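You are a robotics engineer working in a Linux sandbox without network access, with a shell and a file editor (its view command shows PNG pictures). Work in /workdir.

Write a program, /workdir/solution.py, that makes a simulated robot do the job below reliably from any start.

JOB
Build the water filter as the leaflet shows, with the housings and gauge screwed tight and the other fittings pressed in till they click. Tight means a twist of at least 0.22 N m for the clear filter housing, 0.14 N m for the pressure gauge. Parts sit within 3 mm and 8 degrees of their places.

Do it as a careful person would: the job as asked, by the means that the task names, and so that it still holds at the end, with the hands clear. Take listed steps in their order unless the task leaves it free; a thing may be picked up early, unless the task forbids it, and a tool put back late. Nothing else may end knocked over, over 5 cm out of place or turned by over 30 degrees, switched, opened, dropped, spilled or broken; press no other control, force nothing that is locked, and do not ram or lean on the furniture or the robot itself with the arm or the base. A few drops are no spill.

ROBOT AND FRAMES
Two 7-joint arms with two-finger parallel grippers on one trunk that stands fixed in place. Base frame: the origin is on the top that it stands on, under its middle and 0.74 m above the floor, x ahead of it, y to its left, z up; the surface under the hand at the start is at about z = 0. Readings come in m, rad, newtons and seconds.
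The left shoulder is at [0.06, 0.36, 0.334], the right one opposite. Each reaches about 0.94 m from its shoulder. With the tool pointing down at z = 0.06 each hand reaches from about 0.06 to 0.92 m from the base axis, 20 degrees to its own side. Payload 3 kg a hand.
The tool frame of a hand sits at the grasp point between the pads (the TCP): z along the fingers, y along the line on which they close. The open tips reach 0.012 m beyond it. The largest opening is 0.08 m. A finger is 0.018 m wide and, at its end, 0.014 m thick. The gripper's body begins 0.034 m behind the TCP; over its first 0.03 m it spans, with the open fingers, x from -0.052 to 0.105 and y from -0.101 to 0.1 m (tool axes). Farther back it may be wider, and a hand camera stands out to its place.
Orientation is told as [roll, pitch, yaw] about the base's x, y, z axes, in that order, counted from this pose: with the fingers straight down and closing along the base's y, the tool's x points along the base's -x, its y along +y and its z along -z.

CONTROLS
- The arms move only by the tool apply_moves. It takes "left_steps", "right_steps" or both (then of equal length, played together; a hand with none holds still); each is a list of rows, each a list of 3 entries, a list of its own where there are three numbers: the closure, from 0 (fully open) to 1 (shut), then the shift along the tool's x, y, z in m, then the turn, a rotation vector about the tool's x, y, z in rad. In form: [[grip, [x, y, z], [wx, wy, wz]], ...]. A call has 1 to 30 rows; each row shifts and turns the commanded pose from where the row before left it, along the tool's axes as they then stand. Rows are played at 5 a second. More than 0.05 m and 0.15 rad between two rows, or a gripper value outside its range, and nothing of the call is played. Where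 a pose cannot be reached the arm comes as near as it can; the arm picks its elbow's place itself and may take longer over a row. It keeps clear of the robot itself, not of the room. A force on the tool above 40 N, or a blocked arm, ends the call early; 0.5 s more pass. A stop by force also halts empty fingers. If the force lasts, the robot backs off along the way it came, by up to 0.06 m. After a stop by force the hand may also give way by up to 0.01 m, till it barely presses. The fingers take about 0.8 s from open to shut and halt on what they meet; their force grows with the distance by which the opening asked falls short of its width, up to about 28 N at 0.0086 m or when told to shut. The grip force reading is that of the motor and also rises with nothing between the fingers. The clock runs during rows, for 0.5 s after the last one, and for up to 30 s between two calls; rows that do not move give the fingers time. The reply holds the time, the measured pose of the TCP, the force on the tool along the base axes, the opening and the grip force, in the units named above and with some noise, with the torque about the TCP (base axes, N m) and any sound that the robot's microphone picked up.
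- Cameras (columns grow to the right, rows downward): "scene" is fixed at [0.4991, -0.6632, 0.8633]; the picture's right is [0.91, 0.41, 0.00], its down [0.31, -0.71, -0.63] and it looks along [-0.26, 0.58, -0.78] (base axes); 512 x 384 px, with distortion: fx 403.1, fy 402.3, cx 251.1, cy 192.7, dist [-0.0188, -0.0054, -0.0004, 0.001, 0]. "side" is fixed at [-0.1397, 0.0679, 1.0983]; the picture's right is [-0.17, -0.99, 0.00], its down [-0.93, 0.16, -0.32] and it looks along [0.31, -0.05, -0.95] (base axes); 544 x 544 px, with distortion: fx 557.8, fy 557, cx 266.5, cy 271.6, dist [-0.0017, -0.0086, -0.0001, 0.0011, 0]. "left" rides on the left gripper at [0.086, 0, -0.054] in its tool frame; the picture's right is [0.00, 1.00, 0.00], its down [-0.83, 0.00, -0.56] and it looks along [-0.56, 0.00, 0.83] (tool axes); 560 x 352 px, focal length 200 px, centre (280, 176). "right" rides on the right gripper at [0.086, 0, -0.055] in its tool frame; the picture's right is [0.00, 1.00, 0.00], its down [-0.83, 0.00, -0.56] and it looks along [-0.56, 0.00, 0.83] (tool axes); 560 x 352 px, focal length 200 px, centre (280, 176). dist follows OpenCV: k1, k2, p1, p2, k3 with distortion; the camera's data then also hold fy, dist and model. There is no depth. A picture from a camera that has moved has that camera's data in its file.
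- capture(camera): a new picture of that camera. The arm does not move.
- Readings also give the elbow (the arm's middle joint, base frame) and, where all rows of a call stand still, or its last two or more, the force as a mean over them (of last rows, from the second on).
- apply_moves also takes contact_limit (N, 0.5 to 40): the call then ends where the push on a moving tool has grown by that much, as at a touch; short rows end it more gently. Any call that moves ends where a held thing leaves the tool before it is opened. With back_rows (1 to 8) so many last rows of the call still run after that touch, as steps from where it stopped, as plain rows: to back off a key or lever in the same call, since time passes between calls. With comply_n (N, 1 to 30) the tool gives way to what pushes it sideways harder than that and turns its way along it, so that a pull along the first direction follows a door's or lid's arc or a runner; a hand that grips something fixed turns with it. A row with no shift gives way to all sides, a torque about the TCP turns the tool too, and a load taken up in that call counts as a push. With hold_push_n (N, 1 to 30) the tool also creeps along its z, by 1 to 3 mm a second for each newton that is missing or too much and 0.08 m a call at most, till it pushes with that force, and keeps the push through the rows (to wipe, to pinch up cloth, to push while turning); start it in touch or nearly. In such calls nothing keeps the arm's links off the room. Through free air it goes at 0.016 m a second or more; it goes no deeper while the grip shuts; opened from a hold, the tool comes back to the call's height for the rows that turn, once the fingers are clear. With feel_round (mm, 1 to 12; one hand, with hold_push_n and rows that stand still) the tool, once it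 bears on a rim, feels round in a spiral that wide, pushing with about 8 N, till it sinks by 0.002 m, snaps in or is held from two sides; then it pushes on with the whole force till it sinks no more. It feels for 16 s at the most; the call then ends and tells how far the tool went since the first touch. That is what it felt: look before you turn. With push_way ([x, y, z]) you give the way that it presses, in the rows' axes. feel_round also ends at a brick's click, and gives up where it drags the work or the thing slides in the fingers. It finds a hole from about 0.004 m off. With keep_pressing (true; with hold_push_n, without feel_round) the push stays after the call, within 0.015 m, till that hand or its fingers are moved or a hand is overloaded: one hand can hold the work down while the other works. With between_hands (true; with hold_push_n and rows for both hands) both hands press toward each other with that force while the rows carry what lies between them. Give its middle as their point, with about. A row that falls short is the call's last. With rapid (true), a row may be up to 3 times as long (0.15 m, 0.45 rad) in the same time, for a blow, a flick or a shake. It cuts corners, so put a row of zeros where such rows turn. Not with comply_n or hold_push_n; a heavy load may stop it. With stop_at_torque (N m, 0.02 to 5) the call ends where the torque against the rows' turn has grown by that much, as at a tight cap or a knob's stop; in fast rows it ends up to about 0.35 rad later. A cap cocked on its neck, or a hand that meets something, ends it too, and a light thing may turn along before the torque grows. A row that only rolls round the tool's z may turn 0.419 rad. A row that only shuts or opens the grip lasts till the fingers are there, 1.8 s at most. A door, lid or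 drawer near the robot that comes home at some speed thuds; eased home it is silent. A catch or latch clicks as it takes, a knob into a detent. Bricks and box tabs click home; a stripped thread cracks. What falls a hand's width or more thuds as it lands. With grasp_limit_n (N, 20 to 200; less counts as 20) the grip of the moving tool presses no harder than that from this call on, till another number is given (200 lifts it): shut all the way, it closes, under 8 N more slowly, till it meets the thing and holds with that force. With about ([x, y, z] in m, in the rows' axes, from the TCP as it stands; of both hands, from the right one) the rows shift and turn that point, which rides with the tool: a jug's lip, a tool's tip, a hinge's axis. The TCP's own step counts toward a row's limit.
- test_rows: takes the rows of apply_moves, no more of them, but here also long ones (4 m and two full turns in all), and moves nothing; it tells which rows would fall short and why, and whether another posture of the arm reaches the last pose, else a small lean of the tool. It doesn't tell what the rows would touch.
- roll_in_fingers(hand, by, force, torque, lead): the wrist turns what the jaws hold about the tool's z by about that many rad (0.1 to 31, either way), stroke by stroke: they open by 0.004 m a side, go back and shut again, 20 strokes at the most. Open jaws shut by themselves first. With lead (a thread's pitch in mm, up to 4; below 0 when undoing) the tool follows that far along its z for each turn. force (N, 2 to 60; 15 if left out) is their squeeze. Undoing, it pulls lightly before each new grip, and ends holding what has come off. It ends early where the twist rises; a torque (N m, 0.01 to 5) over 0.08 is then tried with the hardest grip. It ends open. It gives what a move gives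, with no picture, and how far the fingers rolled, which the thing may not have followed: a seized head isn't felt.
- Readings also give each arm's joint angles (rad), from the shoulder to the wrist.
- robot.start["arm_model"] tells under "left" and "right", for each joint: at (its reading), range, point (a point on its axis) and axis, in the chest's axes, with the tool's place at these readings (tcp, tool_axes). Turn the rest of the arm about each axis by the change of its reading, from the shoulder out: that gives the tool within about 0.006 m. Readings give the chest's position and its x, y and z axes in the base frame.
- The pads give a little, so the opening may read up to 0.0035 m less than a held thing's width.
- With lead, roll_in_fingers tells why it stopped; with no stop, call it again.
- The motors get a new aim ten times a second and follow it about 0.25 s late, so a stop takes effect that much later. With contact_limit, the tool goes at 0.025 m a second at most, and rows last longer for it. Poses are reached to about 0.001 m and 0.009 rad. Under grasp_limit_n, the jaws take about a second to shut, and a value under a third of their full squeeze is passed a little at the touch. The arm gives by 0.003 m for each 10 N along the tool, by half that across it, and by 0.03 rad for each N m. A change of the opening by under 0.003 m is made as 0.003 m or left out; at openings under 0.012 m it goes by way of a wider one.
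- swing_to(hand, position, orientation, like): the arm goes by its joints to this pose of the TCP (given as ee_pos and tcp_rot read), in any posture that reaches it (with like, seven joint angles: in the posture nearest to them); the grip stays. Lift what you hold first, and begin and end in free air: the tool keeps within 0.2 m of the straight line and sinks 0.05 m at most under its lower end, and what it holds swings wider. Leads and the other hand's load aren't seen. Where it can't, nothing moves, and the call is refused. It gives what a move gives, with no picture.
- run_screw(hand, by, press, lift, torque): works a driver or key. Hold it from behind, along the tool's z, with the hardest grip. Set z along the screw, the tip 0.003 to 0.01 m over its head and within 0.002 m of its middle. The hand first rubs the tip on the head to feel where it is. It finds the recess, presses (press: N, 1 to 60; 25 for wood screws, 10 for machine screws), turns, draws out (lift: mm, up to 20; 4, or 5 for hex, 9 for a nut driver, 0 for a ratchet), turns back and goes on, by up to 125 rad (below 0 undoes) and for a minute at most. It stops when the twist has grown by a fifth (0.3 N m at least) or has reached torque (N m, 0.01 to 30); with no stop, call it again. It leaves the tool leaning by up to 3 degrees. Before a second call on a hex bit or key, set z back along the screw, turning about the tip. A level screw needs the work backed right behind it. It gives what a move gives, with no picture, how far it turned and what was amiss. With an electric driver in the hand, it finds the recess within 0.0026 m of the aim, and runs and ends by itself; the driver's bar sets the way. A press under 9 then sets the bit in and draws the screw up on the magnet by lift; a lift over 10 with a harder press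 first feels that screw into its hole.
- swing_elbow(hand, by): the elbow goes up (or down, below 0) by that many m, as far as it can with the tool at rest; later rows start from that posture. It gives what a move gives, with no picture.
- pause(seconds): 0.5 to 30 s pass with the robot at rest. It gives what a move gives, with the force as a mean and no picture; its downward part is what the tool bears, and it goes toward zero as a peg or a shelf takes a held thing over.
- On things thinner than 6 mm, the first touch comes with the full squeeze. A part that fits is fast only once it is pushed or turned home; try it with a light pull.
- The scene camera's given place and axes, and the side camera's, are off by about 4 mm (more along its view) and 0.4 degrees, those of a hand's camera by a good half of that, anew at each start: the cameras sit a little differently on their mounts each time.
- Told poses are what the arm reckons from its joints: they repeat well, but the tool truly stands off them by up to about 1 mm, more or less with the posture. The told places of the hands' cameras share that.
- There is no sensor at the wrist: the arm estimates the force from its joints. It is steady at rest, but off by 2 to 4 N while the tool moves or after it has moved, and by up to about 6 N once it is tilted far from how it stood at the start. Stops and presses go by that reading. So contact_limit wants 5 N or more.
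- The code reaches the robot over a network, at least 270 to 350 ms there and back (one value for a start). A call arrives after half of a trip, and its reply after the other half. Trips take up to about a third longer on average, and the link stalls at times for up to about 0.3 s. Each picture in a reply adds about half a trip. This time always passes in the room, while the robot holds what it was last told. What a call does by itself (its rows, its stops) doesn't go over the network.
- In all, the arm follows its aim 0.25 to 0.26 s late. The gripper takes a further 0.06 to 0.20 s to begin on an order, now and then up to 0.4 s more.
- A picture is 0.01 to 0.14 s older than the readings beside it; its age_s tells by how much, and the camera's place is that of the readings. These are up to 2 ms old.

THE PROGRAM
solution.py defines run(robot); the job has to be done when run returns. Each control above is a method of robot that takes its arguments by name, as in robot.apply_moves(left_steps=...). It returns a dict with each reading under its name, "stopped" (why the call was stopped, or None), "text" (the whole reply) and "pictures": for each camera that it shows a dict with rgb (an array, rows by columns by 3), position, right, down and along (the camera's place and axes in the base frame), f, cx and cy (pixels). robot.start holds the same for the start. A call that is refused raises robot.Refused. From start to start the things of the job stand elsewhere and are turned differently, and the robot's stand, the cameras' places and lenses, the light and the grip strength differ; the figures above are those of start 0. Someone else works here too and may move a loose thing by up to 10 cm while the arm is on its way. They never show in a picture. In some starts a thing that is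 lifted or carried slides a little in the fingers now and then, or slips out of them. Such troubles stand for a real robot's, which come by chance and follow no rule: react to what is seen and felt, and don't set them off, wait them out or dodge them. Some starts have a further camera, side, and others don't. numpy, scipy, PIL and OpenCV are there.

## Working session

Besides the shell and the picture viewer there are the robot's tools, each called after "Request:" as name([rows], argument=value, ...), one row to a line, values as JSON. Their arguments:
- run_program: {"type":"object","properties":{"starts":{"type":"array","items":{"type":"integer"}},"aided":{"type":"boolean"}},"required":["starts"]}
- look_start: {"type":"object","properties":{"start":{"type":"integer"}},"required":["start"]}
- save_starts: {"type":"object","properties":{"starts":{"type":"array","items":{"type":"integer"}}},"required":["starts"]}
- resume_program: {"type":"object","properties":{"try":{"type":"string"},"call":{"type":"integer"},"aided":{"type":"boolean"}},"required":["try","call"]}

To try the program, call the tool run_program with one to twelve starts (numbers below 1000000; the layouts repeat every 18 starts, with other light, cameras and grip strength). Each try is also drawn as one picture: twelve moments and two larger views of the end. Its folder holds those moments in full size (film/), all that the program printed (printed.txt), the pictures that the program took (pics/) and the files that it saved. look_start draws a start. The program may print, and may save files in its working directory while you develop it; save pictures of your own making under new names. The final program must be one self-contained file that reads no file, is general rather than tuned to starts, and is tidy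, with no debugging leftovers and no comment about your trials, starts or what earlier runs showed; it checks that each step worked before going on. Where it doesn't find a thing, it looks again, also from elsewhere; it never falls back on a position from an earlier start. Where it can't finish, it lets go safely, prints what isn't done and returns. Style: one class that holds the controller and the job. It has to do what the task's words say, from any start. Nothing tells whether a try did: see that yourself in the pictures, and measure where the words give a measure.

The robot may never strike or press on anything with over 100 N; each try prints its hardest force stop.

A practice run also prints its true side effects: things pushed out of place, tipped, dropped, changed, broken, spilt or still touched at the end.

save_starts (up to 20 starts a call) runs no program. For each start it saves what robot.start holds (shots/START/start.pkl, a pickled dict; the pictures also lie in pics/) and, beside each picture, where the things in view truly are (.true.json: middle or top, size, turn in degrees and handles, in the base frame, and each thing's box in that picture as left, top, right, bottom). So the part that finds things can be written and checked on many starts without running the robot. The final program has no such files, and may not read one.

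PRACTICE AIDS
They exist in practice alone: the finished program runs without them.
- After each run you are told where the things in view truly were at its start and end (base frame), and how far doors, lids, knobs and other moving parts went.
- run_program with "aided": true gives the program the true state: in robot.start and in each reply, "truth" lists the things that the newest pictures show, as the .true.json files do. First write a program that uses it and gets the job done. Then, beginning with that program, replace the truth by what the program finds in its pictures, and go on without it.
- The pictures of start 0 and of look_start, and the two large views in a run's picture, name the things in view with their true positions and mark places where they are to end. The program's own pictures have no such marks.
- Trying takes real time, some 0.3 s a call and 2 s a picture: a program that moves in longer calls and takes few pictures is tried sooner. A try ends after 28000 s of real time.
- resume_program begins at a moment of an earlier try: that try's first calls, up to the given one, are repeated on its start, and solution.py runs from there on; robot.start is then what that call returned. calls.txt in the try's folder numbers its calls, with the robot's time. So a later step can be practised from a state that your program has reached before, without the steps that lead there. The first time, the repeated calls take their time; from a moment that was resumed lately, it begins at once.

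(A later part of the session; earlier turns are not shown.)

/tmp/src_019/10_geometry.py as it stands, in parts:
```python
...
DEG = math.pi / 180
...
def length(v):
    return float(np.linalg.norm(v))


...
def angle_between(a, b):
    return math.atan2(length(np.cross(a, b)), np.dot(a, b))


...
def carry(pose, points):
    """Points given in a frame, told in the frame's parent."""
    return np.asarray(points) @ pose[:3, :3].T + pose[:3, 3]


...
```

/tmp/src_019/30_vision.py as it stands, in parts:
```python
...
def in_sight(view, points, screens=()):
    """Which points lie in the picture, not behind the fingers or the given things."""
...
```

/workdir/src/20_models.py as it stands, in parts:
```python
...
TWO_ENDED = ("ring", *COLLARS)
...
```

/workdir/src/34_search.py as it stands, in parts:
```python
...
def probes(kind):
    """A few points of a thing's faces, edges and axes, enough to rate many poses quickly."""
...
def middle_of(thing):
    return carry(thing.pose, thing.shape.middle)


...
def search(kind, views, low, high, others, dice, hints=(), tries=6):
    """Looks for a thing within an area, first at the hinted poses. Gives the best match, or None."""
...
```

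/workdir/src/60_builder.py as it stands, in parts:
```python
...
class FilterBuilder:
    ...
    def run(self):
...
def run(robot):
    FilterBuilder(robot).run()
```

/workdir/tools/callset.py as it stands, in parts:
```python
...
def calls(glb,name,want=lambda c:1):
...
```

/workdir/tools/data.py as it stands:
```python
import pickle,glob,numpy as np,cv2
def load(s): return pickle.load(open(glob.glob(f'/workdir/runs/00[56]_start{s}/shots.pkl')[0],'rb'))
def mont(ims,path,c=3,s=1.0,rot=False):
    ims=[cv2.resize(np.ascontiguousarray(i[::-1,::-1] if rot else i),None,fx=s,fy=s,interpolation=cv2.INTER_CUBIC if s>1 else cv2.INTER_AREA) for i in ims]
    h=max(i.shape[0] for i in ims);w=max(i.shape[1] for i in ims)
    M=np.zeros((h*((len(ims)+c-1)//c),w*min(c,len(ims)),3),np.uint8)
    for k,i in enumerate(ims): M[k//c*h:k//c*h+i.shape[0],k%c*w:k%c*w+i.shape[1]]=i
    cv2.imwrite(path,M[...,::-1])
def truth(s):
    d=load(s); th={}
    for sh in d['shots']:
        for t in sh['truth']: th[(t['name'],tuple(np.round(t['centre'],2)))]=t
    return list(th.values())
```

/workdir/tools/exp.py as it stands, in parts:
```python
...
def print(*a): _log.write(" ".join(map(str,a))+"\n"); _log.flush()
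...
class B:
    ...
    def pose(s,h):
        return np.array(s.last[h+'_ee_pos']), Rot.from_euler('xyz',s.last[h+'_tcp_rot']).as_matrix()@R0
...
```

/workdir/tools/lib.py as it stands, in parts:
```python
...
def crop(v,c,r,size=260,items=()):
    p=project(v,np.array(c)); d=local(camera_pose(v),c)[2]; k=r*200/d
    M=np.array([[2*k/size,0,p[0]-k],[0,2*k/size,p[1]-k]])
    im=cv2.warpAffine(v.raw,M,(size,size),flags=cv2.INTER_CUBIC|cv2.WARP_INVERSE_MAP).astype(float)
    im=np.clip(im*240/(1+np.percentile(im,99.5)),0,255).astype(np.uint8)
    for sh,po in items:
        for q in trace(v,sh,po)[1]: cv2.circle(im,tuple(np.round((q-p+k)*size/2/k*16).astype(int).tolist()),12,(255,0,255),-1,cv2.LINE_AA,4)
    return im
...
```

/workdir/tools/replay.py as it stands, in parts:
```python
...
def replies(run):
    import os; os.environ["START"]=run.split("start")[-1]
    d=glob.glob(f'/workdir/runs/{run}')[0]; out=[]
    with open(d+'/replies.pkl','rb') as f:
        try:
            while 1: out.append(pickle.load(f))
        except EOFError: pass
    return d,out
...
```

```bash
cd /workdir && cat tools/exp_drop.py tools/build.sh tools/b.sh tools/s.sh tools/lib.py tools/crop.py; ls runs | tail -25; df -h /workdir | tail -1
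```

```text
def DEV_SETUP(b):
    b.steps = [s for s in b.steps if s.kind in ('gauge', 'stopper', 'knob', 'spout')]
    dropped = set(); take = b.take; d = np.random.default_rng(int(_os.getcwd().split('start')[-1]) if 'start' in _os.getcwd() else int(_os.environ['START']))
    def take2(part, stance):
        take(part, stance)
        if part.kind not in dropped:
            dropped.add(part.kind); arm = stance.arm
            b.glide(arm, shifted(arm.aim, (0.03 if part.kind == 'spout' else 0.06) * Z))
            goal = turned(shifted(arm.aim, 0.03 * Z + 0.03 * unit((b.base.pose[:3, 3] - arm.aim[:3, 3]) * (1, 1, 0))), turn(d.normal(0, 0.15, 3)), arm.aim[:3, 3])
            b.play(arm, between(arm.aim, goal) + [0.07, arm.aim * 0 + goal, goal, goal, 0])
    b.take = take2
    def screw(step): step.done = True
    b.screw = screw
#!/bin/bash
# build.sh [final]
cd /workdir
if [ "$1" = final ]; then cat src/[1-6]*.py > solution.py; else cat src/[1-9]*.py > solution.py; fi
python -m py_compile solution.py && wc -l solution.py
#!/bin/bash
# b.sh RUNGLOB : one compact line of events per run
for d in /workdir/runs/$1; do echo -n "$(basename $d): "; grep -E "MOVE|TWIST|HITCH|DONE|END|REFUSED|left the tool" $d/log.txt | awk '
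/left the tool/{printf "DROP@%s ",$1; next}
$3=="MOVE"{ if($4=="poke") printf "poke "; else if($0!~/final/) printf ">st@%s ",$1; next}
$3=="DONE"{printf "%s|%s ",toupper(substr($4,1,2)),$1; next}
$3=="TWIST"{printf "t%s ",$4; next}
$3=="REFUSED"{printf "ref@%s ",$1; next}
$3=="END"{printf "END %s %ss %s %s",$4,$2,$5,$6; next}
{s=""; for(i=5;i<=NF;i++) if($i!="the") s=s substr($i,1,4) "_"; s=substr(s,1,17); if(s==last) printf "+@%s ",$1; else printf "!%s@%s ",s,$1; last=s}'; echo; done
#!/bin/bash
# s.sh RUN from to [regex] : compact calls
/workdir/tools/l.sh "$@" | grep -vE "way c" | sed -E 's/ ! head pan, tilt: \[[^]]*\]//; s/ e(\[[^]]*\]) \[[^]]*\]/ e\1/; s/\{stop_at_torque: ([0-9.]+)[^}]*\}/T\1/; s/\{contact_limit: ([0-9]+)\}/C\1/; s/ *force on the tool.*//; s/(swing \[[^]]*\]) e\[[^]]*\]/\1/; s/ Mz [-0-9.]+//; s/RuntimeError the //; s/ fit / /; s/ F \[-?[0-4]\.[0-9], -?[0-4]\.[0-9], -?[0-4]\.[0-9]\]//; s/ e\[-?0\.[0-9] -?0\.[0-9] -?0\.[0-9]\]//' | awk 'function fl(){if(k){print k; if(bs>ks+0.06) print b " ALT"}; k=""} / fitted /{s=substr($4,2)+0; if(!k){k=$0; ks=s; bs=0} else if(s>bs){bs=s;b=$0}; next} / <genexpr> /{next} {fl(); print} END{fl()}' | cut -c1-150
import glob as _g
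for _f in sorted(_g.glob('/workdir/src/[1-5]*.py')): exec(compile(open(_f).read(),_f,'exec'))
from data import *
def tool_of(read,h): return frame(read[h+'_ee_pos'],Rotation.from_euler('xyz',read[h+'_tcp_rot']).as_matrix()@DOWN)
def new_mount(): return Record(error=np.eye(4),doubt=8,white=np.ones(3))
def views_of(shots,mounts=None):
    mounts=mounts or {h:new_mount() for h in ('left','right')}
    out=[]
    for s in shots:
        v=make_view(s['pic'],mounts[s['h']],tool_of(s['read'],s['h']),s['read'][s['h']+'_opening']); v.raw=s['pic']['rgb']; v.h=s['h']; v.truth=s.get('truth'); out.append(v)
    return out
def draw(view,items,scale=3,box=None,gain=None,col=(255,255,0)):
    P=[trace(view,sh,po)[1] for sh,po in items]
    if box is None:
        A=np.vstack(P)
        if not len(A): return np.zeros((8,8,3),np.uint8)
        box=[max(0,int(A[:,0].min()-8)),max(0,int(A[:,1].min()-8)),int(A[:,0].max()+9),int(A[:,1].max()+9)]
    im=view.raw[box[1]:box[3],box[0]:box[2]].astype(np.float32)
    if scale>50: scale=scale/max(im.shape[:2])
    im=np.clip(im*(gain or 240/np.percentile(im,99.5)),0,255).astype(np.uint8)
    im=cv2.resize(im,None,fx=scale,fy=scale,interpolation=cv2.INTER_CUBIC)
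    for p in np.vstack(P) if P else []:
        cv2.circle(im,tuple(np.round(((p-box[:2]+0.5)*scale-0.5)*16).astype(int).tolist()),10,col,-1,cv2.LINE_AA,4)
    return im
def cal_views(s):
    c=pickle.load(open('/workdir/view/cal.pkl','rb'))[s]
    m={h:new_mount() for h in ('left','right')}
    for h in m: m[h].error=c[h]; m[h].doubt=3
    return views_of(load(s)['shots'],m),c['base']
PAL=dict(wood=(120,80,30),white=(255,255,255),cream=(255,255,120),clear=(120,230,255),grey=(110,110,110),black=(0,0,0),azure=(70,100,160),blue=(0,0,255),red=(255,0,0),orange=(255,140,0),green=(0,220,0))
def labels(v):
    T=dict(TONE_TABLE); T['black']=T['black']-0.7*T['grey']
    rest=1-sum(T[n] for n in PAL)
    L=sum(T[n][:,None]*np.array(c) for n,c in PAL.items())+rest[:,None]*np.array((200,0,200))
    return L.clip(0,255).astype(np.uint8)[v.tones]
DECKPTS=np.array([(x,y,34) for x in (-125,-43,43,125) for y in (-15,10,55)])*MM
def col_views(s):
    W,B=cal_views(s)
    for V in (W[:6],W[6:]):
        for v in V: v.tones=tone_map(v); v.grain=grain_map(v)
    return W,B
def crop(v,c,r,size=260,items=()):
    p=project(v,np.array(c)); d=local(camera_pose(v),c)[2]; k=r*200/d
    M=np.array([[2*k/size,0,p[0]-k],[0,2*k/size,p[1]-k]])
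    im=cv2.warpAffine(v.raw,M,(size,size),flags=cv2.INTER_CUBIC|cv2.WARP_INVERSE_MAP).astype(float)
    im=np.clip(im*240/(1+np.percentile(im,99.5)),0,255).astype(np.uint8)
    for sh,po in items:
        for q in trace(v,sh,po)[1]: cv2.circle(im,tuple(np.round((q-p+k)*size/2/k*16).astype(int).tolist()),12,(255,0,255),-1,cv2.LINE_AA,4)
    return im
BASE=SHAPES['base']
"""crop.py RUN x,y,z(mm) size_mm call... : crops round a 3-D point"""
import sys; from replay import *; from data import mont
d,R=replies(sys.argv[1]); P=np.array(eval(sys.argv[2]))/1000; S=float(sys.argv[3])/1000; ims=[]
for n in sys.argv[4:]:
    p=list(dec(R[int(n)][2])['pictures'].values())[0]; v=P-np.array(p['position']); z=v@p['along']
    u,w=p['cx']+p['f']*(v@p['right'])/z,p['cy']+p['f']*(v@p['down'])/z; k=360/(S*p['f']/z)
    im=cv2.warpAffine(p['rgb'],np.array([[k,0,180-k*u],[0,k,180-k*w]]),(360,360),flags=cv2.INTER_CUBIC)
    im=np.clip(im*(245/np.percentile(im,99.5)),0,255).astype(np.uint8); ims.append(cv2.putText(im,n,(4,16),0,.6,(255,0,255),2))
mont(ims,'/tmp/p.png',min(len(ims),4 if len(ims)>6 or len(ims)==4 else 3))
021_start114
021_start117
021_start118
021_start119
021_start125
023_start108
023_start114
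023_start126
023_start127
023_start133
023_start134
023_start138
023_start139
023_start140
023_start141
024_start145
024_start146
024_start147
024_start149
024_start151
024_start152
024_start154
024_start155
024_start158
024_start161
/dev/vda        252G  6.1G   76G   8% /
```

```bash
cd /workdir/tools && export OMP_NUM_THREADS=1; ls ../runs/024*/callset.pkl; cat replay.py; ./b.sh "024*"
```

```text
"""replay.py RUN [src]: feeds a run's recorded replies to its solution (or to the current src); stops when calls differ"""
import sys,glob,pickle,cv2,numpy as np
class Done(BaseException): pass
def replies(run):
    import os; os.environ["START"]=run.split("start")[-1]
    d=glob.glob(f'/workdir/runs/{run}')[0]; out=[]
    with open(d+'/replies.pkl','rb') as f:
        try:
            while 1: out.append(pickle.load(f))
        except EOFError: pass
    return d,out
def dec(r): return {**r,'pictures':{c:{**p,'rgb':cv2.imdecode(p['rgb'],1)} for c,p in r['pictures'].items()}}
class Fake:
    class Refused(Exception): pass
    def __init__(s,R,upto=1e9): s.R=R; s.k=0; s.start=dec(R[0][2]); s.upto=upto
    def __getattr__(s,name):
        def call(**k):
            s.k+=1
            if s.k>=len(s.R) or s.k>s.upto or s.R[s.k][0]!=name: raise Done(s.k)
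            r=s.R[s.k][2]
            if isinstance(r,str): raise s.Refused(r)
            return dec(r)
        return call
def replay(run,upto=1e9,current=False):
    d,R=replies(run); G={'__name__':'sol'}
    if current:
        for f in sorted(glob.glob('/workdir/src/[1-9]*.py')): exec(compile(open(f).read(),f,'exec'),G)
    else: exec(compile(open(d+'/solution.py').read(),d+'/solution.py','exec'),G)
    try: G['run'](Fake(R,upto),False)
    except Done as e:
        tb=e.__traceback__; G['L']={}
        while tb: G['L'][tb.tb_frame.f_code.co_name]=tb.tb_frame.f_locals; tb=tb.tb_next
    return G
024_start145: !gaug_slip_out_of_@39 GA|64 !stop_slip_out_of_@75 >st@88 ST|120 !knob_slip_out_of_@131 !knob_did_not_go_i@157 +@166 +@175 +@184 +@193 +@202 >st@202 +@228 +@237 +@247 +@257 +@266 +@276 >st@276 +@302 +@311 +@321 +@331 +@341 +@351 >st@351 +@377 +@386 +@396 +@405 +@415 +@425 >st@425 +@451 END 2 1092.2s cpu39 real1879
024_start146: !gaug_slip_out_of_@39 GA|65 !stop_slip_out_of_@77 ST|102 !knob_is_not_wher_@109 !knob_slip_out_of_@129 KN|155 !spou_is_not_wher_@160 !spou_slip_out_of_@177 !ther_is_no_way_to@185 END 3 328.1s cpu23 real473
024_start147: !gaug_slip_out_of_@39 GA|64 !stop_slip_out_of_@76 >st@90 !hous_slip_out_of_@100 !stop_is_not_wher_@108 >st@130 !stop_has_move_a_l@153 ref@162 ST|172 !knob_slip_out_of_@183 >st@192 !knob_has_move_a_l@212 ref@221 KN|229 !spou_slip_out_of_@240 !ther_is_no_way_to@252 END 3 494.6s cpu47 real702
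024_start149: !gaug_slip_out_of_@39 GA|72 !stop_slip_out_of_@85 ST|114 !knob_slip_out_of_@126 >st@135 KN|169 !spou_slip_out_of_@180 ref@199 !spou_need_anot_st@202 +@204 !spou_did_not_go_i@230 !spou_need_anot_st@235 +@240 +@243 >st@243 +@245 >st@245 +@247 >st@247 +@250 !spou_is_not_wher_@253 !ther_is_no_way_to@261 END 3 495.9s cpu50 real721
024_start151: !gaug_is_not_wher_@28 >st@35 !blac_slip_out_of_@45 !gaug_is_not_wher_@53 >st@59 !crea_slip_out_of_@69 !gaug_is_not_wher_@77 >st@83 !gaug_slip_out_of_@110 GA|138 !stop_slip_out_of_@150 >st@159 ref@186 ST|194 !knob_slip_out_of_@206 KN|231 !spou_slip_out_of_@243 !ther_is_no_way_to@251 END 3 461.8s cpu35 real638
024_start152: !gaug_slip_out_of_@39 GA|67 !stop_slip_out_of_@79 >st@97 !stop_has_move_a_l@115 !stop_is_not_wher_@119 >st@136 ST|169 !knob_slip_out_of_@181 KN|207 !spou_slip_out_of_@219 !ther_is_no_way_to@227 END 3 454.2s cpu42 real629
024_start154: !gaug_slip_out_of_@39 GA|63 !stop_slip_out_of_@75 ST|100 !knob_slip_out_of_@111 ref@133 KN|142 !spou_slip_out_of_@155 !ther_is_no_way_to@163 END 3 319.3s cpu30 real460
024_start155: !gaug_slip_out_of_@39 >st@48 GA|81 !stop_slip_out_of_@92 !stop_is_nowh_to_b@143 END 1 289.9s cpu38 real421
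024_start158: !gaug_slip_out_of_@39 GA|64 !stop_slip_out_of_@75 >st@87 !stop_need_anot_st@118 ST|126 !knob_slip_out_of_@138 !ther_is_no_free_w@139 +@139 +@139 +@139 +@139 +@139 +@139 +@139 +@139 +@139 +@139 +@139 +@139 +@139 +@139 +@139 +@139 +@139 +@139 +@139 +@139 +@139 +@139 +@139 +@139 +@139 +@139 +@139 +@139 +@139 +@139 +@139 +@139 END 2 258.0s cpu62 real409
024_start161: !gaug_slip_out_of_@39 !ther_is_no_way_to@71 END 0 141.4s cpu25 real200ls: cannot access '../runs/024*/callset.pkl': No such file or directory
```

```bash
cd /workdir/tools && export OMP_NUM_THREADS=1; (python callset.py 024_start145 024_start146 024_start147 024_start149 024_start151 & python callset.py 024_start152 024_start154 024_start155 024_start158 024_start161; wait) 2>&1 | tail; ls ../runs/*/callset.pkl | wc -l
cat > /tmp/a.py <<'E'
from callset import *
from lib import *
for f in sorted(glob.glob('/workdir/runs/*/callset.pkl')):
    C=[c for c in pickle.load(open(f,'rb')) if c['name']=='search']
    print(f.split('/')[-2],' '.join(f"{c['args'][0][:3]}@{c['call']}" for c in C))
E
python < /tmp/a.py
```

```text
Not done: spout (there is no way to get the spout to its place).
Not done: spout (there is no way to get the spout to its place).
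Not done: spout (there is no way to get the spout to its place).
Not done: stopper, knob, spout (the stopper is nowhere to be seen).
Not done: knob, spout (there is no free way for the arm).
The left arm is not clear yet: there is no free way for the arm.
The left arm is not clear yet: there is no free way for the arm.
The left arm is not clear yet: there is no free way for the arm.
The left arm is not clear yet: there is no free way for the arm.
Not done: gauge, stopper, knob, spout (there is no way to get the gauge to its place).
40
018_start1 
018_start12 
018_start13 rin@47
018_start15 
018_start16 
018_start2 
018_start7 rin@90
018_start8 
019_start0 rin@46
019_start10 
019_start11 rin@96
019_start14 rin@45 rin@61 rin@104
019_start17 rin@62
019_start3 rin@73 rin@118 rin@134 rin@153
019_start4 
019_start5 
019_start6 rin@100
019_start9 
020_start100 rin@84
020_start101 
020_start102 sto@412
020_start103 elb@278
020_start104 cre@35 cre@39 cre@43 cre@47 cre@52
020_start105 
020_start106 
020_start90 
020_start91 hou@268 elb@310
020_start92 elb@204 hou@222
020_start97 
020_start98 hou@275 sto@453
024_start145 gau@48 sto@83 sto@88 kno@140
024_start146 gau@49 sto@85 kno@119 kno@138 spo@167 spo@185
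024_start147 gau@48 sto@86 sto@90 hou@108 sto@114 sto@119 sto@123 sto@130 kno@192 spo@248 spo@252
024_start149 gau@48 gau@52 gau@56 sto@95 kno@135 spo@188 spo@261
024_start151 gau@35 bla@53 gau@59 cre@77 gau@83 gau@120 sto@159 kno@215 spo@251
024_start152 gau@49 sto@87 sto@91 sto@97 sto@127 sto@131 sto@136 kno@190 spo@227
024_start154 gau@47 sto@84 kno@123 spo@163
024_start155 gau@48 sto@100 sto@104 sto@108 sto@114 sto@118 sto@122 sto@126 sto@130 sto@135 sto@139 sto@143
024_start158 gau@48 sto@83 sto@87
024_start161 gau@48 gau@52 gau@57 gau@61 gau@66 gau@71
```

```bash
cd /workdir/tools && export OMP_NUM_THREADS=1; cat > /tmp/a.py <<'E'
from callset import *
from lib import *
ims=[]
for c in calls('024*','search',lambda c:c.args[0]=='spout' and c.call!=252 and c.call!=167):
    t=[t for t in c.truth if 'spout' in t['name']]
    print(c.run,c.call,len(c.args[1]),t and {k:t[0][k] for k in t[0] if k in('centre','yaw','tilt','size')})
    if t:
        for v in c.args[1][:3]: ims.append(crop(v,np.array(t[0]['centre']),0.13,240))
mont(ims,'/tmp/p.png',6)
E
python < /tmp/a.py
```

```text
024_start146 185 3 {'centre': [0.378, -0.261, 0.016], 'size': [0.073, 0.019, 0.16], 'yaw': 92.0, 'tilt': 92}
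024_start147 248 3 {'centre': [0.388, -0.277, 0.016], 'size': [0.073, 0.019, 0.16], 'yaw': 134.0, 'tilt': 92}
024_start149 188 3 {'centre': [0.361, -0.315, 0.016], 'size': [0.073, 0.019, 0.16], 'yaw': 116.0, 'tilt': 92}
024_start149 261 3 {'centre': [0.468, -0.382, 0.008], 'size': [0.073, 0.019, 0.16], 'yaw': 154.0, 'tilt': 88}
024_start151 251 3 {'centre': [0.366, -0.475, 0.016], 'size': [0.073, 0.019, 0.16], 'yaw': -65.0, 'tilt': 92}
024_start152 227 3 {'centre': [0.353, -0.361, 0.016], 'size': [0.073, 0.019, 0.16], 'yaw': 151.0, 'tilt': 93}
024_start154 163 3 {'centre': [0.313, -0.414, 0.016], 'size': [0.073, 0.019, 0.16], 'yaw': 115.0, 'tilt': 92}
```

View /tmp/p.png

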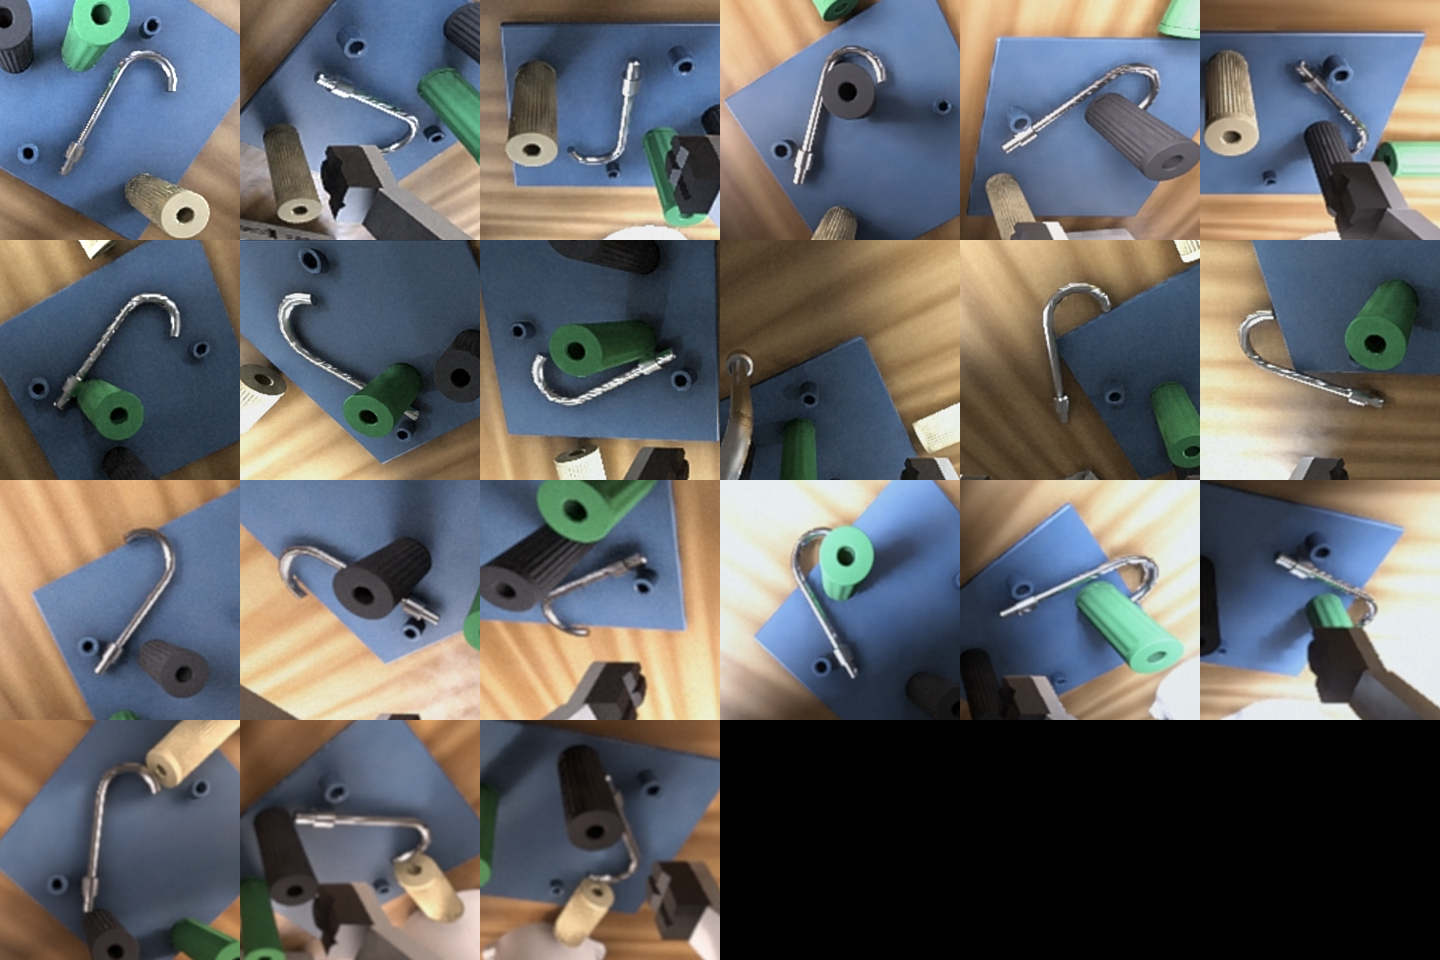

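```bash
cd /workdir/tools && export OMP_NUM_THREADS=1; cat > t_search.py <<'E'
"""t_search.py GLOB [kinds] : reruns the recorded searches of find_again with the current src (PART=0/1 halves)"""
from callset import *
from lib import *
import time
glb=sys.argv[1]; kinds=sys.argv[2:] ; k=0; part=int(os.environ.get('PART',-1))
def truth_of(c,R):
    name=c.args[0]
    for n in range(c.call,c.call-9,-1):
        r=R[n][2]
        if isinstance(r,dict):
            t=[t for t in r.get('truth') or [] if name in t['name']]
            if t: return t
    return []
def want(c):
    global k
    if kinds and c.args[0] not in kinds: return False
    if len(c.args[1])>5: return False
    k+=1; return part<0 or k%2==part
last=None
for c in calls(glb,'search',want):
    if c.run!=last: R=replies(c.run)[1]; last=c.run
    kind,views,low,high,others,dice,*rest=c.args; t0=time.time()
    hints=list(rest[0]) if rest else []
    if 'lying_poses' in globals(): hints+=lying_poses(kind,views,low,high,others)
    f=search(kind,views,low,high,others,np.random.default_rng(int(os.environ.get('SEED',0))),hints); T=truth_of(c,R)
    m=middle_of(f); t=min(T,key=lambda t:length(t['centre']-m),default=None); hull=carry(f.pose,probes(kind).hull)
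    vis=np.mean([in_sight(v,hull,others) for v in views])/(1e-9+np.mean([in_sight(v,hull) for v in views]))
    e=length(t['centre']-m)*1000 if t else -1; tilt=angle_between(f.pose[:3,2],Z)/DEG
    ok=t and e<6 and (abs(tilt-t['tilt'])<25 or kind in TWO_ENDED)
    print(c.run[:3],c.run[9:],c.call,kind,'OK' if ok else 'xx','s%.2f f%.2f vis%.2f'%(f.score,f.fit,vis),(m*1000).round().astype(int),'e%.0f tilt %.0f/%s'%(e,tilt,t and t['tilt']),'%.1fs'%(time.time()-t0),flush=True)
E
cat > ts.sh <<'E'
#!/bin/bash
cd /workdir/tools; export OMP_NUM_THREADS=1
(PART=0 python t_search.py "$@" > /tmp/ts0.txt 2>&1 & PART=1 python t_search.py "$@" > /tmp/ts1.txt 2>&1; wait); sort -k4,4 -k1,1 -k2,2n -k3,3n /tmp/ts0.txt /tmp/ts1.txt
E
chmod +x ts.sh; ./ts.sh "02*"
```

```text
024 151 53 black OK s1.19 f0.83 vis0.94 [ 361 -399   54] e1 tilt 0/0 0.3s
020 104 35 cream xx s0.39 f0.30 vis0.96 [ 610 -558   48] e365 tilt 37/0 1.1s
020 104 39 cream xx s0.45 f0.26 vis1.00 [ 622 -603   45] e392 tilt 73/0 1.7s
024 151 77 cream OK s1.24 f0.78 vis1.00 [ 314 -429   54] e1 tilt 1/0 0.3s
020 91 310 elbow OK s1.04 f0.63 vis1.00 [383 534  17] e1 tilt 91/90 0.3s
020 92 204 elbow OK s0.89 f0.52 vis1.00 [369 380  17] e1 tilt 91/90 1.2s
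020 103 278 elbow OK s0.94 f0.52 vis1.00 [382 543  16] e0 tilt 89/90 0.5s
024 145 48 gauge OK s1.07 f0.67 vis1.00 [ 279 -142   21] e1 tilt 52/51 0.3s
024 146 49 gauge OK s1.06 f0.66 vis1.00 [ 267 -239   22] e1 tilt 52/51 0.3s
024 147 48 gauge OK s0.90 f0.64 vis0.93 [ 260 -169   21] e2 tilt 53/51 1.0s
024 149 48 gauge OK s1.03 f0.64 vis1.00 [ 245 -203   21] e1 tilt 51/51 0.3s
024 149 52 gauge OK s0.98 f0.63 vis1.00 [ 245 -203   22] e1 tilt 51/51 0.5s
024 151 35 gauge OK s1.30 f0.62 vis0.96 [ 253 -392   26] e1 tilt 0/0 0.3s
024 151 59 gauge OK s1.26 f0.61 vis0.96 [ 253 -392   27] e1 tilt 2/0 0.3s
024 151 83 gauge OK s1.16 f0.57 vis0.84 [ 253 -392   26] e1 tilt 0/0 0.3s
024 151 120 gauge OK s1.12 f0.63 vis1.00 [ 268 -356   25] e1 tilt 3/0 0.3s
024 152 49 gauge OK s1.00 f0.65 vis1.00 [ 284 -216   25] e3 tilt 53/51 0.3s
024 154 47 gauge OK s1.11 f0.72 vis1.00 [ 245 -313   27] e2 tilt 5/0 0.3s
024 155 48 gauge OK s0.92 f0.61 vis1.00 [ 247 -293   20] e2 tilt 51/51 0.3s
024 158 48 gauge OK s1.08 f0.68 vis1.00 [ 265 -282   20] e2 tilt 53/51 0.3s
024 161 48 gauge xx s0.67 f0.55 vis0.29 [ 361 -246   26] e91 tilt 171/90 0.9s
024 161 52 gauge OK s0.69 f0.43 vis1.00 [ 290 -191   28] e1 tilt 90/90 1.4s
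020 91 268 housing OK s0.82 f0.57 vis0.79 [413 123 100] e2 tilt 0/0 1.4s
020 92 222 housing OK s1.22 f0.78 vis1.00 [377 213  36] e2 tilt 91/91 0.5s
020 98 275 housing OK s1.09 f0.69 vis1.00 [575 271  29] e1 tilt 91/91 0.6s
024 147 108 housing OK s1.01 f0.64 vis1.00 [521 285  30] e1 tilt 95/94 0.3s
024 145 140 knob xx s1.08 f0.73 vis1.00 [230 -14  11] e1 tilt 5/180 0.5s
024 146 119 knob OK s1.16 f0.73 vis1.00 [ 301 -232   18] e1 tilt 3/0 0.2s
024 146 138 knob OK s1.06 f0.64 vis1.00 [ 305 -201   17] e2 tilt 4/0 0.3s
024 147 192 knob OK s0.84 f0.59 vis1.00 [ 256 -143   22] e1 tilt 94/90 0.9s
024 149 135 knob OK s0.98 f0.61 vis1.00 [ 277 -118   16] e2 tilt 92/90 0.3s
024 151 215 knob OK s1.09 f0.68 vis1.00 [ 268 -283   19] e1 tilt 7/0 0.2s
024 152 190 knob OK s0.89 f0.56 vis1.00 [ 252 -163   19] e1 tilt 5/0 0.3s
024 154 123 knob OK s1.08 f0.69 vis1.00 [ 208 -263   19] e1 tilt 6/0 0.3s
020 100 84 ring OK s1.02 f0.69 vis1.00 [ 245 -185   26] e1 tilt 56/59 0.4s
024 146 167 spout OK s0.99 f0.53 vis0.93 [ 458 -362   88] e1 tilt 5/4 0.3s
024 146 185 spout xx s0.88 f0.43 vis1.00 [574 -16  28] e314 tilt 87/92 1.1s
024 147 248 spout xx s0.78 f0.39 vis1.00 [ 640 -139   32] e288 tilt 75/92 1.1s
024 147 252 spout xx s0.94 f0.47 vis1.00 [578 -34  40] e309 tilt 82/92 1.8s
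024 149 188 spout OK s0.86 f0.43 vis0.86 [ 362 -316   17] e2 tilt 94/92 1.2s
024 149 261 spout xx s0.71 f0.39 vis1.00 [ 624 -216   90] e242 tilt 8/88 1.2s
024 151 251 spout xx s0.93 f0.52 vis1.00 [ 640 -280   90] e344 tilt 1/92 0.7s
024 152 227 spout xx s0.61 f0.27 vis1.00 [ 624 -229   20] e302 tilt 79/93 1.2s
024 154 163 spout xx s0.77 f0.36 vis1.00 [ 562 -194   32] e333 tilt 91/92 1.2s
020 98 453 stopper OK s0.83 f0.54 vis1.00 [464 308  18] e2 tilt 81/90 1.1s
020 102 412 stopper OK s0.76 f0.45 vis1.00 [347 186  17] e2 tilt 90/90 1.0s
024 145 83 stopper OK s0.71 f0.45 vis1.00 [385 365  15] e2 tilt 90/90 1.3s
024 145 88 stopper OK s0.74 f0.46 vis1.00 [384 365  15] e2 tilt 94/90 1.6s
024 146 85 stopper OK s1.01 f0.66 vis1.00 [338 200  20] e2 tilt 1/0 0.3s
024 147 86 stopper OK s0.71 f0.43 vis1.00 [416 338  15] e1 tilt 94/90 1.1s
024 147 90 stopper OK s0.72 f0.45 vis1.00 [416 338  16] e1 tilt 93/90 1.7s
024 147 114 stopper xx s0.68 f0.41 vis1.00 [275 336  19] e3 tilt 48/90 1.1s
024 147 119 stopper OK s0.71 f0.48 vis0.99 [276 336  16] e1 tilt 97/90 1.7s
024 149 95 stopper OK s1.06 f0.76 vis1.00 [377 303  22] e1 tilt 2/0 0.3s
024 151 159 stopper OK s0.84 f0.54 vis1.00 [328 131  17] e2 tilt 87/90 1.1s
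024 152 87 stopper OK s0.67 f0.45 vis1.00 [377 256  17] e2 tilt 92/90 1.0s
024 152 91 stopper OK s0.68 f0.47 vis1.00 [377 256  18] e2 tilt 94/90 1.6s
024 152 127 stopper OK s0.66 f0.44 vis1.00 [319 159   7] e2 tilt 96/90 1.1s
024 152 131 stopper OK s0.69 f0.46 vis1.00 [319 159   7] e1 tilt 95/90 1.7s
024 154 84 stopper OK s0.89 f0.61 vis0.99 [302 179  21] e1 tilt 1/0 1.1s
024 155 100 stopper xx s0.62 f0.34 vis1.00 [339 205  25] e9 tilt 56/90 1.0s
024 155 104 stopper xx s0.64 f0.38 vis1.00 [338 206  22] e7 tilt 66/90 1.6s
024 158 83 stopper OK s0.70 f0.48 vis1.00 [362 259  17] e1 tilt 96/90 1.0s
024 158 87 stopper OK s0.74 f0.53 vis1.00 [361 258  15] e1 tilt 89/90 1.6s
```

```bash
cd /workdir/tools && export OMP_NUM_THREADS=1; cat > /tmp/a.py <<'E'
from callset import *
from lib import *
ims=[]
for c in calls('024*','search',lambda c:(c.run[9:],c.call) in [('145',83),('155',100),('152',127),('145',140),('146',138),('147',192),('161',48),('152',190)]):
    kind,views,low,high,others,dice,*rest=c.args
    f=search(kind,views,low,high,others,np.random.default_rng(0),*rest)
    t=[t for t in c.truth if kind in t['name']]
    for v in c.args[1][:3]: ims.append(crop(v,np.array(t[0]['centre']),0.03,240,[(f.shape,f.pose)] if v is views[0] else []))
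mont(ims,'/tmp/p.png',6)
E
python < /tmp/a.py
```

```text
(no output)
```

View /tmp/p.png

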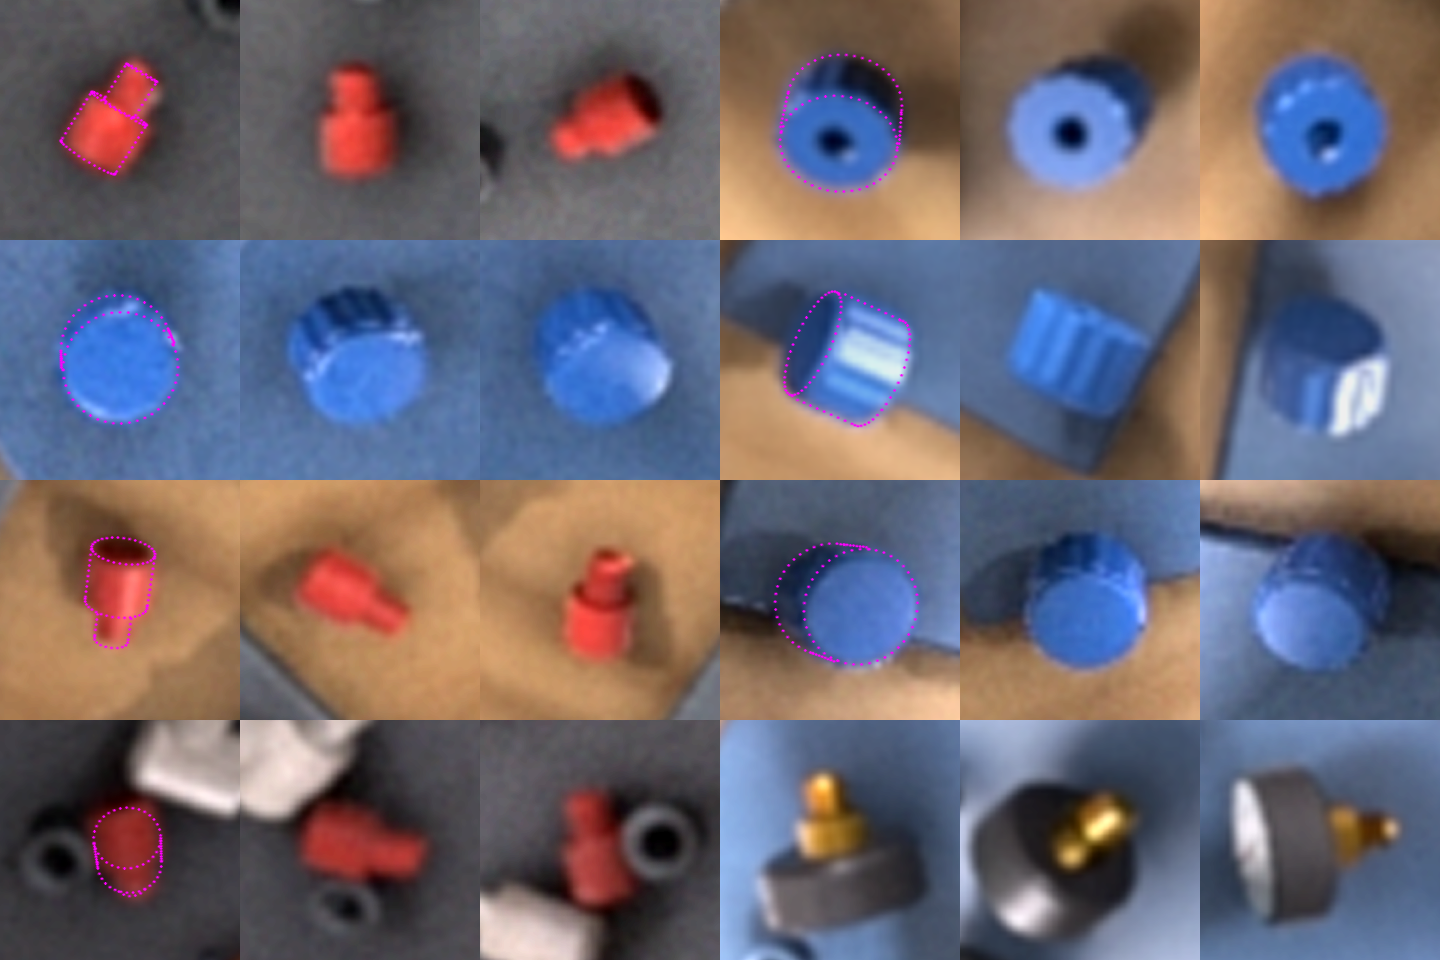

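```bash
cd /workdir && cat src/44_ways.py; grep -n "def skin" -A32 src/10_geometry.py; grep -n "def rod" -A12 src/10_geometry.py; grep -n "def make_shape" -A48 src/10_geometry.py
```

```text
def plan_stroke(scene, kind, pose):
    """The stance from which an upright round part is best turned clockwise, with the `sweep` of one stroke."""
    own, poses, best = relief([make_thing(kind, pose)], 2), alike_poses(kind, pose), Record(cost=np.inf)
    for grip in (Record(**{**vars(grip), "gaps": (5,)}) for grip in grips_of(kind) if grip.cost == 0):
        tools = poses @ grip.pose
        room, openings = hand_costs(scene.maps, own, tools, grip)
        for arm in scene.arms * bool(room.min() + 3 < best.cost):
            worst, first = reach_costs(arm.chain, tools, 0.05, scene.things, arm.idle_twin, scene.thorough)
            worst, postures = worst + room + failure_costs(arm, tools), first
            for count in range(1, 23):
                postures = follow(arm.chain, postures, np.roll(tools, count, 0))
                here = np.roll(room, count) + arm_costs(arm.chain, postures, scene.things, arm.idle_twin)
                worst = np.maximum(worst, here)
                postures[worst > best.cost] = np.nan
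                k = worst.argmin()
                if worst[k] + 70 / count < best.cost:
                    best = Record(arm=arm, grip=grip, tool=tools[k], posture=first[k], opening=openings[k],
                                  sweep=count * 15 * DEG, cost=worst[k] + 70 / count)
    return best


def plan_poke(scene, place, outward):
    """The easiest stance at which the shut fingertips come down on a place; a leaning edge points outward."""
    tools, stances = [], []
    for spin, lean in itertools.product(range(0, 360, 20), np.radians(range(-45, 46, 15))):
        if not lean or abs(spin % 180 - 90) < 45:
            axes = turn((azimuth_of(outward) + spin * DEG) * Z) @ turn(lean * Y) @ DOWN
            tools.append(frame(place - axes @ (-0.009 * np.sign(lean), 0, 0.012), axes))
    tools = np.array(tools)
    room = hand_costs(scene.maps, scene.maps, tools, SHUT)[0]
    for arm in scene.arms:
        costs, postures = reach_costs(arm.chain, tools, 0.05, scene.things, arm.idle_twin, True)
        costs += room + failure_costs(arm, tools) + 2 * length(arm.aim[:3, 3] - place)
        k = costs.argmin()
        stances.append(Record(arm=arm, tool=tools[k], posture=postures[k], cost=costs[k], opening=0))
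    return min(stances, key=lambda stance: stance.cost)


def plan_pushes(scene, part, distance=0.036):
    """Stances from which the shut fingertips can push a part along, each with its `shift` and likely `result`."""
    middle = middle_of(part)
    hull = carry(part.pose, probes(part.kind).hull) - middle
    height = hull[:, 2].min() + min(0.6 * np.ptp(hull[:, 2]), 0.018)
    for way in (level(azimuth_of(part.pose[:3, 2]) + k * math.pi / 4) for k in range(8)):
        place = middle + ((hull @ way).min() - 0.024) * way + height * Z
        stance = plan_poke(scene, place, way)
        if stance.cost < np.inf:
            tips = carry(stance.tool, FINGER_POINTS) - place
            stance.shift = (distance + 0.024 - (tips[tips[:, 2] < hull[:, 2].max() - height] @ way).max()) * way
            stance.result = shifted(part.pose, distance * way)
            yield stance


def lookout(eye, heading, dip):
    """The tool pose at which the hand's camera looks from a point along a heading, dipped by so many degrees."""
    axes = turn(heading * DEG * Z) @ turn((dip - 56) * DEG * Y) @ DOWN
    return frame(eye - axes @ CAMERA_PLACE, axes)


def lookouts(scene, place, dips):
    """Stances of the best placed arm from which its camera sees a place on the table."""
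    eyes = [(0.28 * (math.sin(dip * DEG) * Z - math.cos(dip * DEG) * level(heading * DEG))
             + aside * level((heading + 90) * DEG) + (*place[:2], 0.03), heading, dip)
            for heading, dip, aside in itertools.product(range(0, 360, 30), dips, (-0.1, 0, 0.1))]
    tools, choices = np.array([lookout(*eye) for eye in eyes]), []
    room = crowding(scene.maps, tools, np.vstack([HAND_POINTS, finger_points(0.08)]), [(10, np.inf)], lambda _: 0.02)
    hidden = [2 * np.any(room_round(scene.things, np.linspace(place, eye, 30)[2:]) < 0) for eye, _, _ in eyes]
    for arm in scene.arms:
        costs, postures = reach_costs(arm.chain, tools, 0, scene.things, arm.idle_twin)
        costs += room + hidden + failure_costs(arm, tools)
        choices.append([Record(arm=arm, tool=tools[k], posture=postures[k], cost=costs[k], opening=0.08, eye=eyes[k][0])
                        for k in np.flatnonzero(np.isfinite(costs))])
    return max(choices, key=lambda stances: sum(math.exp(-stance.cost) for stance in stances))


# ------------------------------------------------------------------- ways

PARKED = np.array([-0.25, -0.6, 0, 2.35, 0, 1.25, 0])
# What it costs that a way is tight at one of its ends; in between it may not be.
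TIGHT = 40
WAY_MARGINS = ((0, np.inf), (3, TIGHT), (6, 6), (10, 3))


def ladder(chain, tool, posture, points, things, idle):
    """Rungs from a pose straight up, as far as the arm gets, each with the cost of leaving or arriving there."""
    rungs, lowest = [], carry(tool, points)[:, 2].min()
    for height in 0.03 * np.arange(12):
        if height:
            posture = follow(chain, posture, shifted(tool, height * Z), 4)[0]
            if np.isnan(posture[0]) or arm_room(chain, posture, things, idle)[0] < -0.015:
                break
        cost = 10 * height + 60 * max(0, 0.135 - lowest - height)
        rungs.append(Record(tool=shifted(tool, height * Z), posture=posture, cost=cost))
    return rungs


def joint_line(start, end, step):
    return np.linspace(start, end, 2 + int(length(end - start) / step))


def plan_way(scene, chain, start, goal, points, idle, dice):
    """The way between two stances for a hand made of the points: up, by the joints to above the goal, and down."""
    def swing_cost(start, end, leaving=False):
        postures = joint_line(start, end, 0.04)
        tools = joint_frames(chain, postures)[:, 7]
        room = arm_room(chain, postures, scene.things, idle).min()
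        costs = crowding(scene.maps, tools, points, WAY_MARGINS, lambda cells: 1.5 * CELL * cells)
        costs[:3] = costs[:3].clip(0, 2 * TIGHT if leaving else np.inf)
        costs[3:-3][costs[3:-3] > TIGHT] = np.inf
        return costs.max() + (2 * math.exp(-room / 0.02) if room > -0.02 else np.inf) + length(end - start)

    ups, downs = (ladder(chain, end.tool, end.posture, points, scene.things, idle) for end in (start, goal))
    best = Record(cost=np.inf)
    for up, down in sorted(itertools.product(ups, downs), key=lambda pair: pair[0].cost + pair[1].cost):
        if up.cost + down.cost + length(up.posture - down.posture) + 0.5 < best.cost:
            way = Record(rungs=[up, down], cost=up.cost + down.cost + swing_cost(up.posture, down.posture, True))
            best = min(best, way, key=lambda way: way.cost)
    middle = (start.posture + goal.posture) / 2
    vias = [np.array([heading, lean, 0, 1.9 - 0.75 * lean, 0, 1.25, middle[6]])
            for heading, lean in itertools.product((-0.8, -0.25, 0.25, 0.8), (-0.6, -0.1))]
    vias += list(dice.normal(middle, 0.45, (80, 7)).clip(chain.low, chain.high - 0.1))
    for count, posture in enumerate(vias if best.cost > 9 + length(start.posture - goal.posture) else ()):
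        if (count < 8 or best.cost > TIGHT) and swing_cost(posture, posture) < TIGHT:
            via = Record(posture=posture, tool=joint_frames(chain, posture)[0, 7])
            out = [up.cost + swing_cost(up.posture, posture, True) for up in ups]
            back = [down.cost + swing_cost(down.posture, posture) for down in downs]
            way = Record(rungs=[ups[np.argmin(out)], via, downs[np.argmin(back)]], cost=min(out) + min(back) + 1)
            best = min(best, way, key=lambda way: way.cost)
    return best
237:def skin(shape, count):
238-    """About `count` points spread over a shape's open faces, with their normals, areas and colours."""
239-    faces = []
240-    for r in shape.rods:
241-        faces += [(r, 0, 2 * math.pi * r.radius * r.height)]
242-        faces += [(r, end, math.pi * (r.radius ** 2 - r.bore ** 2)) for end in (-1, 1)]
243-    for b in shape.blocks:
244-        faces += [(b, way, 4 * np.prod(b.half) / abs(b.half @ way)) for way in (X, Y, Z, -X, -Y, -Z)]
245-    total, rows = sum(area for _, _, area in faces), []
246-    for index, (solid, way, area) in enumerate(faces):
247-        number = max(2, round(count * area / total))
248-        u, v = (np.arange(number)[:, None] + 0.5) / number, (np.arange(number)[:, None] + index / 3) * 0.618034 % 1
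249-        if np.ndim(way):
250-            first, second = np.roll(way, 1), np.roll(way, 2)
251-            normals, points = np.tile(way, (number, 1)), (way + (2 * u - 1) * first + (2 * v - 1) * second) * solid.half
252-        else:
253-            normals = np.cos(2 * math.pi * v) * X + np.sin(2 * math.pi * v) * Y
254-            points = normals * solid.radius + u * solid.height * Z
255-            if way:
256-                points = normals * np.sqrt(u * solid.radius ** 2 + (1 - u) * solid.bore ** 2)
257-                normals, points = np.tile(way * Z, (number, 1)), points + (way > 0) * solid.height * Z
258-        points, normals = carry(solid.pose, points), normals @ solid.pose[:3, :3].T
259-        bare = clearance(shape, points + 0.2 * MM * normals) > 0
260-        rows += [(point, normal, area / number, solid.colour) for point, normal in zip(points[bare], normals[bare])]
261-    points, normals, areas, colours = zip(*rows)
262-    return Record(points=np.array(points), normals=np.array(normals), areas=np.array(areas), colours=colours)
118:def rod(start, end, radius, colour=None, bore=0.0, rims="SEse"):
119-    """A cylinder or tube, sizes in mm. A single number stands for a point on the z axis.
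120-
121-    `rims` names the rims that show as edges: the outer Start and End, the inner start and end.
122-    """
123-    start, end = (np.array(p if np.ndim(p) else (0, 0, p), float) * MM for p in (start, end))
124-    return Record(pose=frame(start, turn_onto(Z, unit(end - start))), height=length(end - start),
125-                  radius=radius * MM, bore=bore * MM, colour=colour, rims=rims)
126-
127-
128-def pipe(points, radius, colour):
129-    return [rod(a, b, radius, colour, rims="") for a, b in zip(points, points[1:])]
130-
138:def make_shape(rods=(), blocks=(), step=3 * MM):
139-    """A union of rods and blocks, with points every `step` along its sharp edges."""
140-    def spread(span, least=1):
141-        count = max(least, int(span / step + 0.37))
142-        return (np.arange(count)[:, None] + 0.5) / count
143-
144-    points, tangents, side_rod, side_height = [np.zeros((0, 3))], [np.zeros((0, 3))], [], []
145-    for index, r in enumerate(rods):
146-        for rim in r.rims:
147-            radius, height = r.radius if rim in "SE" else r.bore, r.height if rim in "Ee" else 0
148-            if radius:
149-                angles = 2 * math.pi * spread(2 * math.pi * radius, 12)
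150-                points.append(carry(r.pose, radius * (np.cos(angles) * X + np.sin(angles) * Y) + height * Z))
151-                tangents.append((np.cos(angles) * Y - np.sin(angles) * X) @ r.pose[:3, :3].T)
152-        heights = r.height * spread(r.height)[:, 0]
153-        side_rod += [index] * len(heights)
154-        side_height += list(heights)
155-    for b in blocks:
156-        for axis in range(3 * b.edges):
157-            along, first, second = np.roll(np.eye(3), -axis, 0)
158-            for corner in (first + second, first - second, second - first, -first - second):
159-                line = ((2 * spread(2 * b.half[axis]) - 1) * along + corner) * b.half
160-                points.append(carry(b.pose, line))
161-                tangents.append(np.tile(b.pose[:3, axis], (len(line), 1)))
162-    shape = Record(rods=list(rods), blocks=list(blocks), points=np.vstack(points), tangents=np.vstack(tangents),
163-                   side_rod=np.array(side_rod, int), side_height=np.array(side_height),
164-                   start=np.array([r.pose[:3, 3] for r in rods]).reshape(-1, 3),
165-                   axis=np.array([r.pose[:3, 2] for r in rods]).reshape(-1, 3),
166-                   height=np.array([r.height for r in rods]), radius=np.array([r.radius for r in rods]),
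167-                   bore=np.array([r.bore for r in rods]))
168-    ends = np.vstack([shape.start, shape.start + shape.axis * shape.height[:, None]])
169-    pad = np.tile(shape.radius[:, None] * np.sqrt(np.abs(1 - shape.axis ** 2)), (2, 1))
170-    extent = np.vstack([ends - pad, ends + pad] + [carry(b.pose, CORNERS * b.half) for b in blocks])
171-    shape.middle, shape.half = (extent.max(0) + extent.min(0)) / 2, (extent.max(0) - extent.min(0)) / 2
172-    shape.reach = length(shape.half)
173-    return shape
174-
175-
176-def cast(shape, eye, rays, shrink=0.0):
177-    """For each ray and solid: how many ray lengths from the eye it is first met (inf for a miss)."""
178-    hits = []
179-    with np.errstate(all="ignore"):
180-        if shape.rods:
181-            offset = eye - shape.start
182-            rise, lead = rays @ shape.axis.T, np.sum(offset * shape.axis, 1)
183-            a = np.sum(rays ** 2, 1)[:, None] - rise ** 2 + 1e-18
184-            b = rays @ offset.T - rise * lead
185-            base = b * b - a * (np.sum(offset ** 2, 1) - lead ** 2)
186-            outer = np.sqrt(base + a * (shape.radius - shrink) * np.abs(shape.radius - shrink))
```

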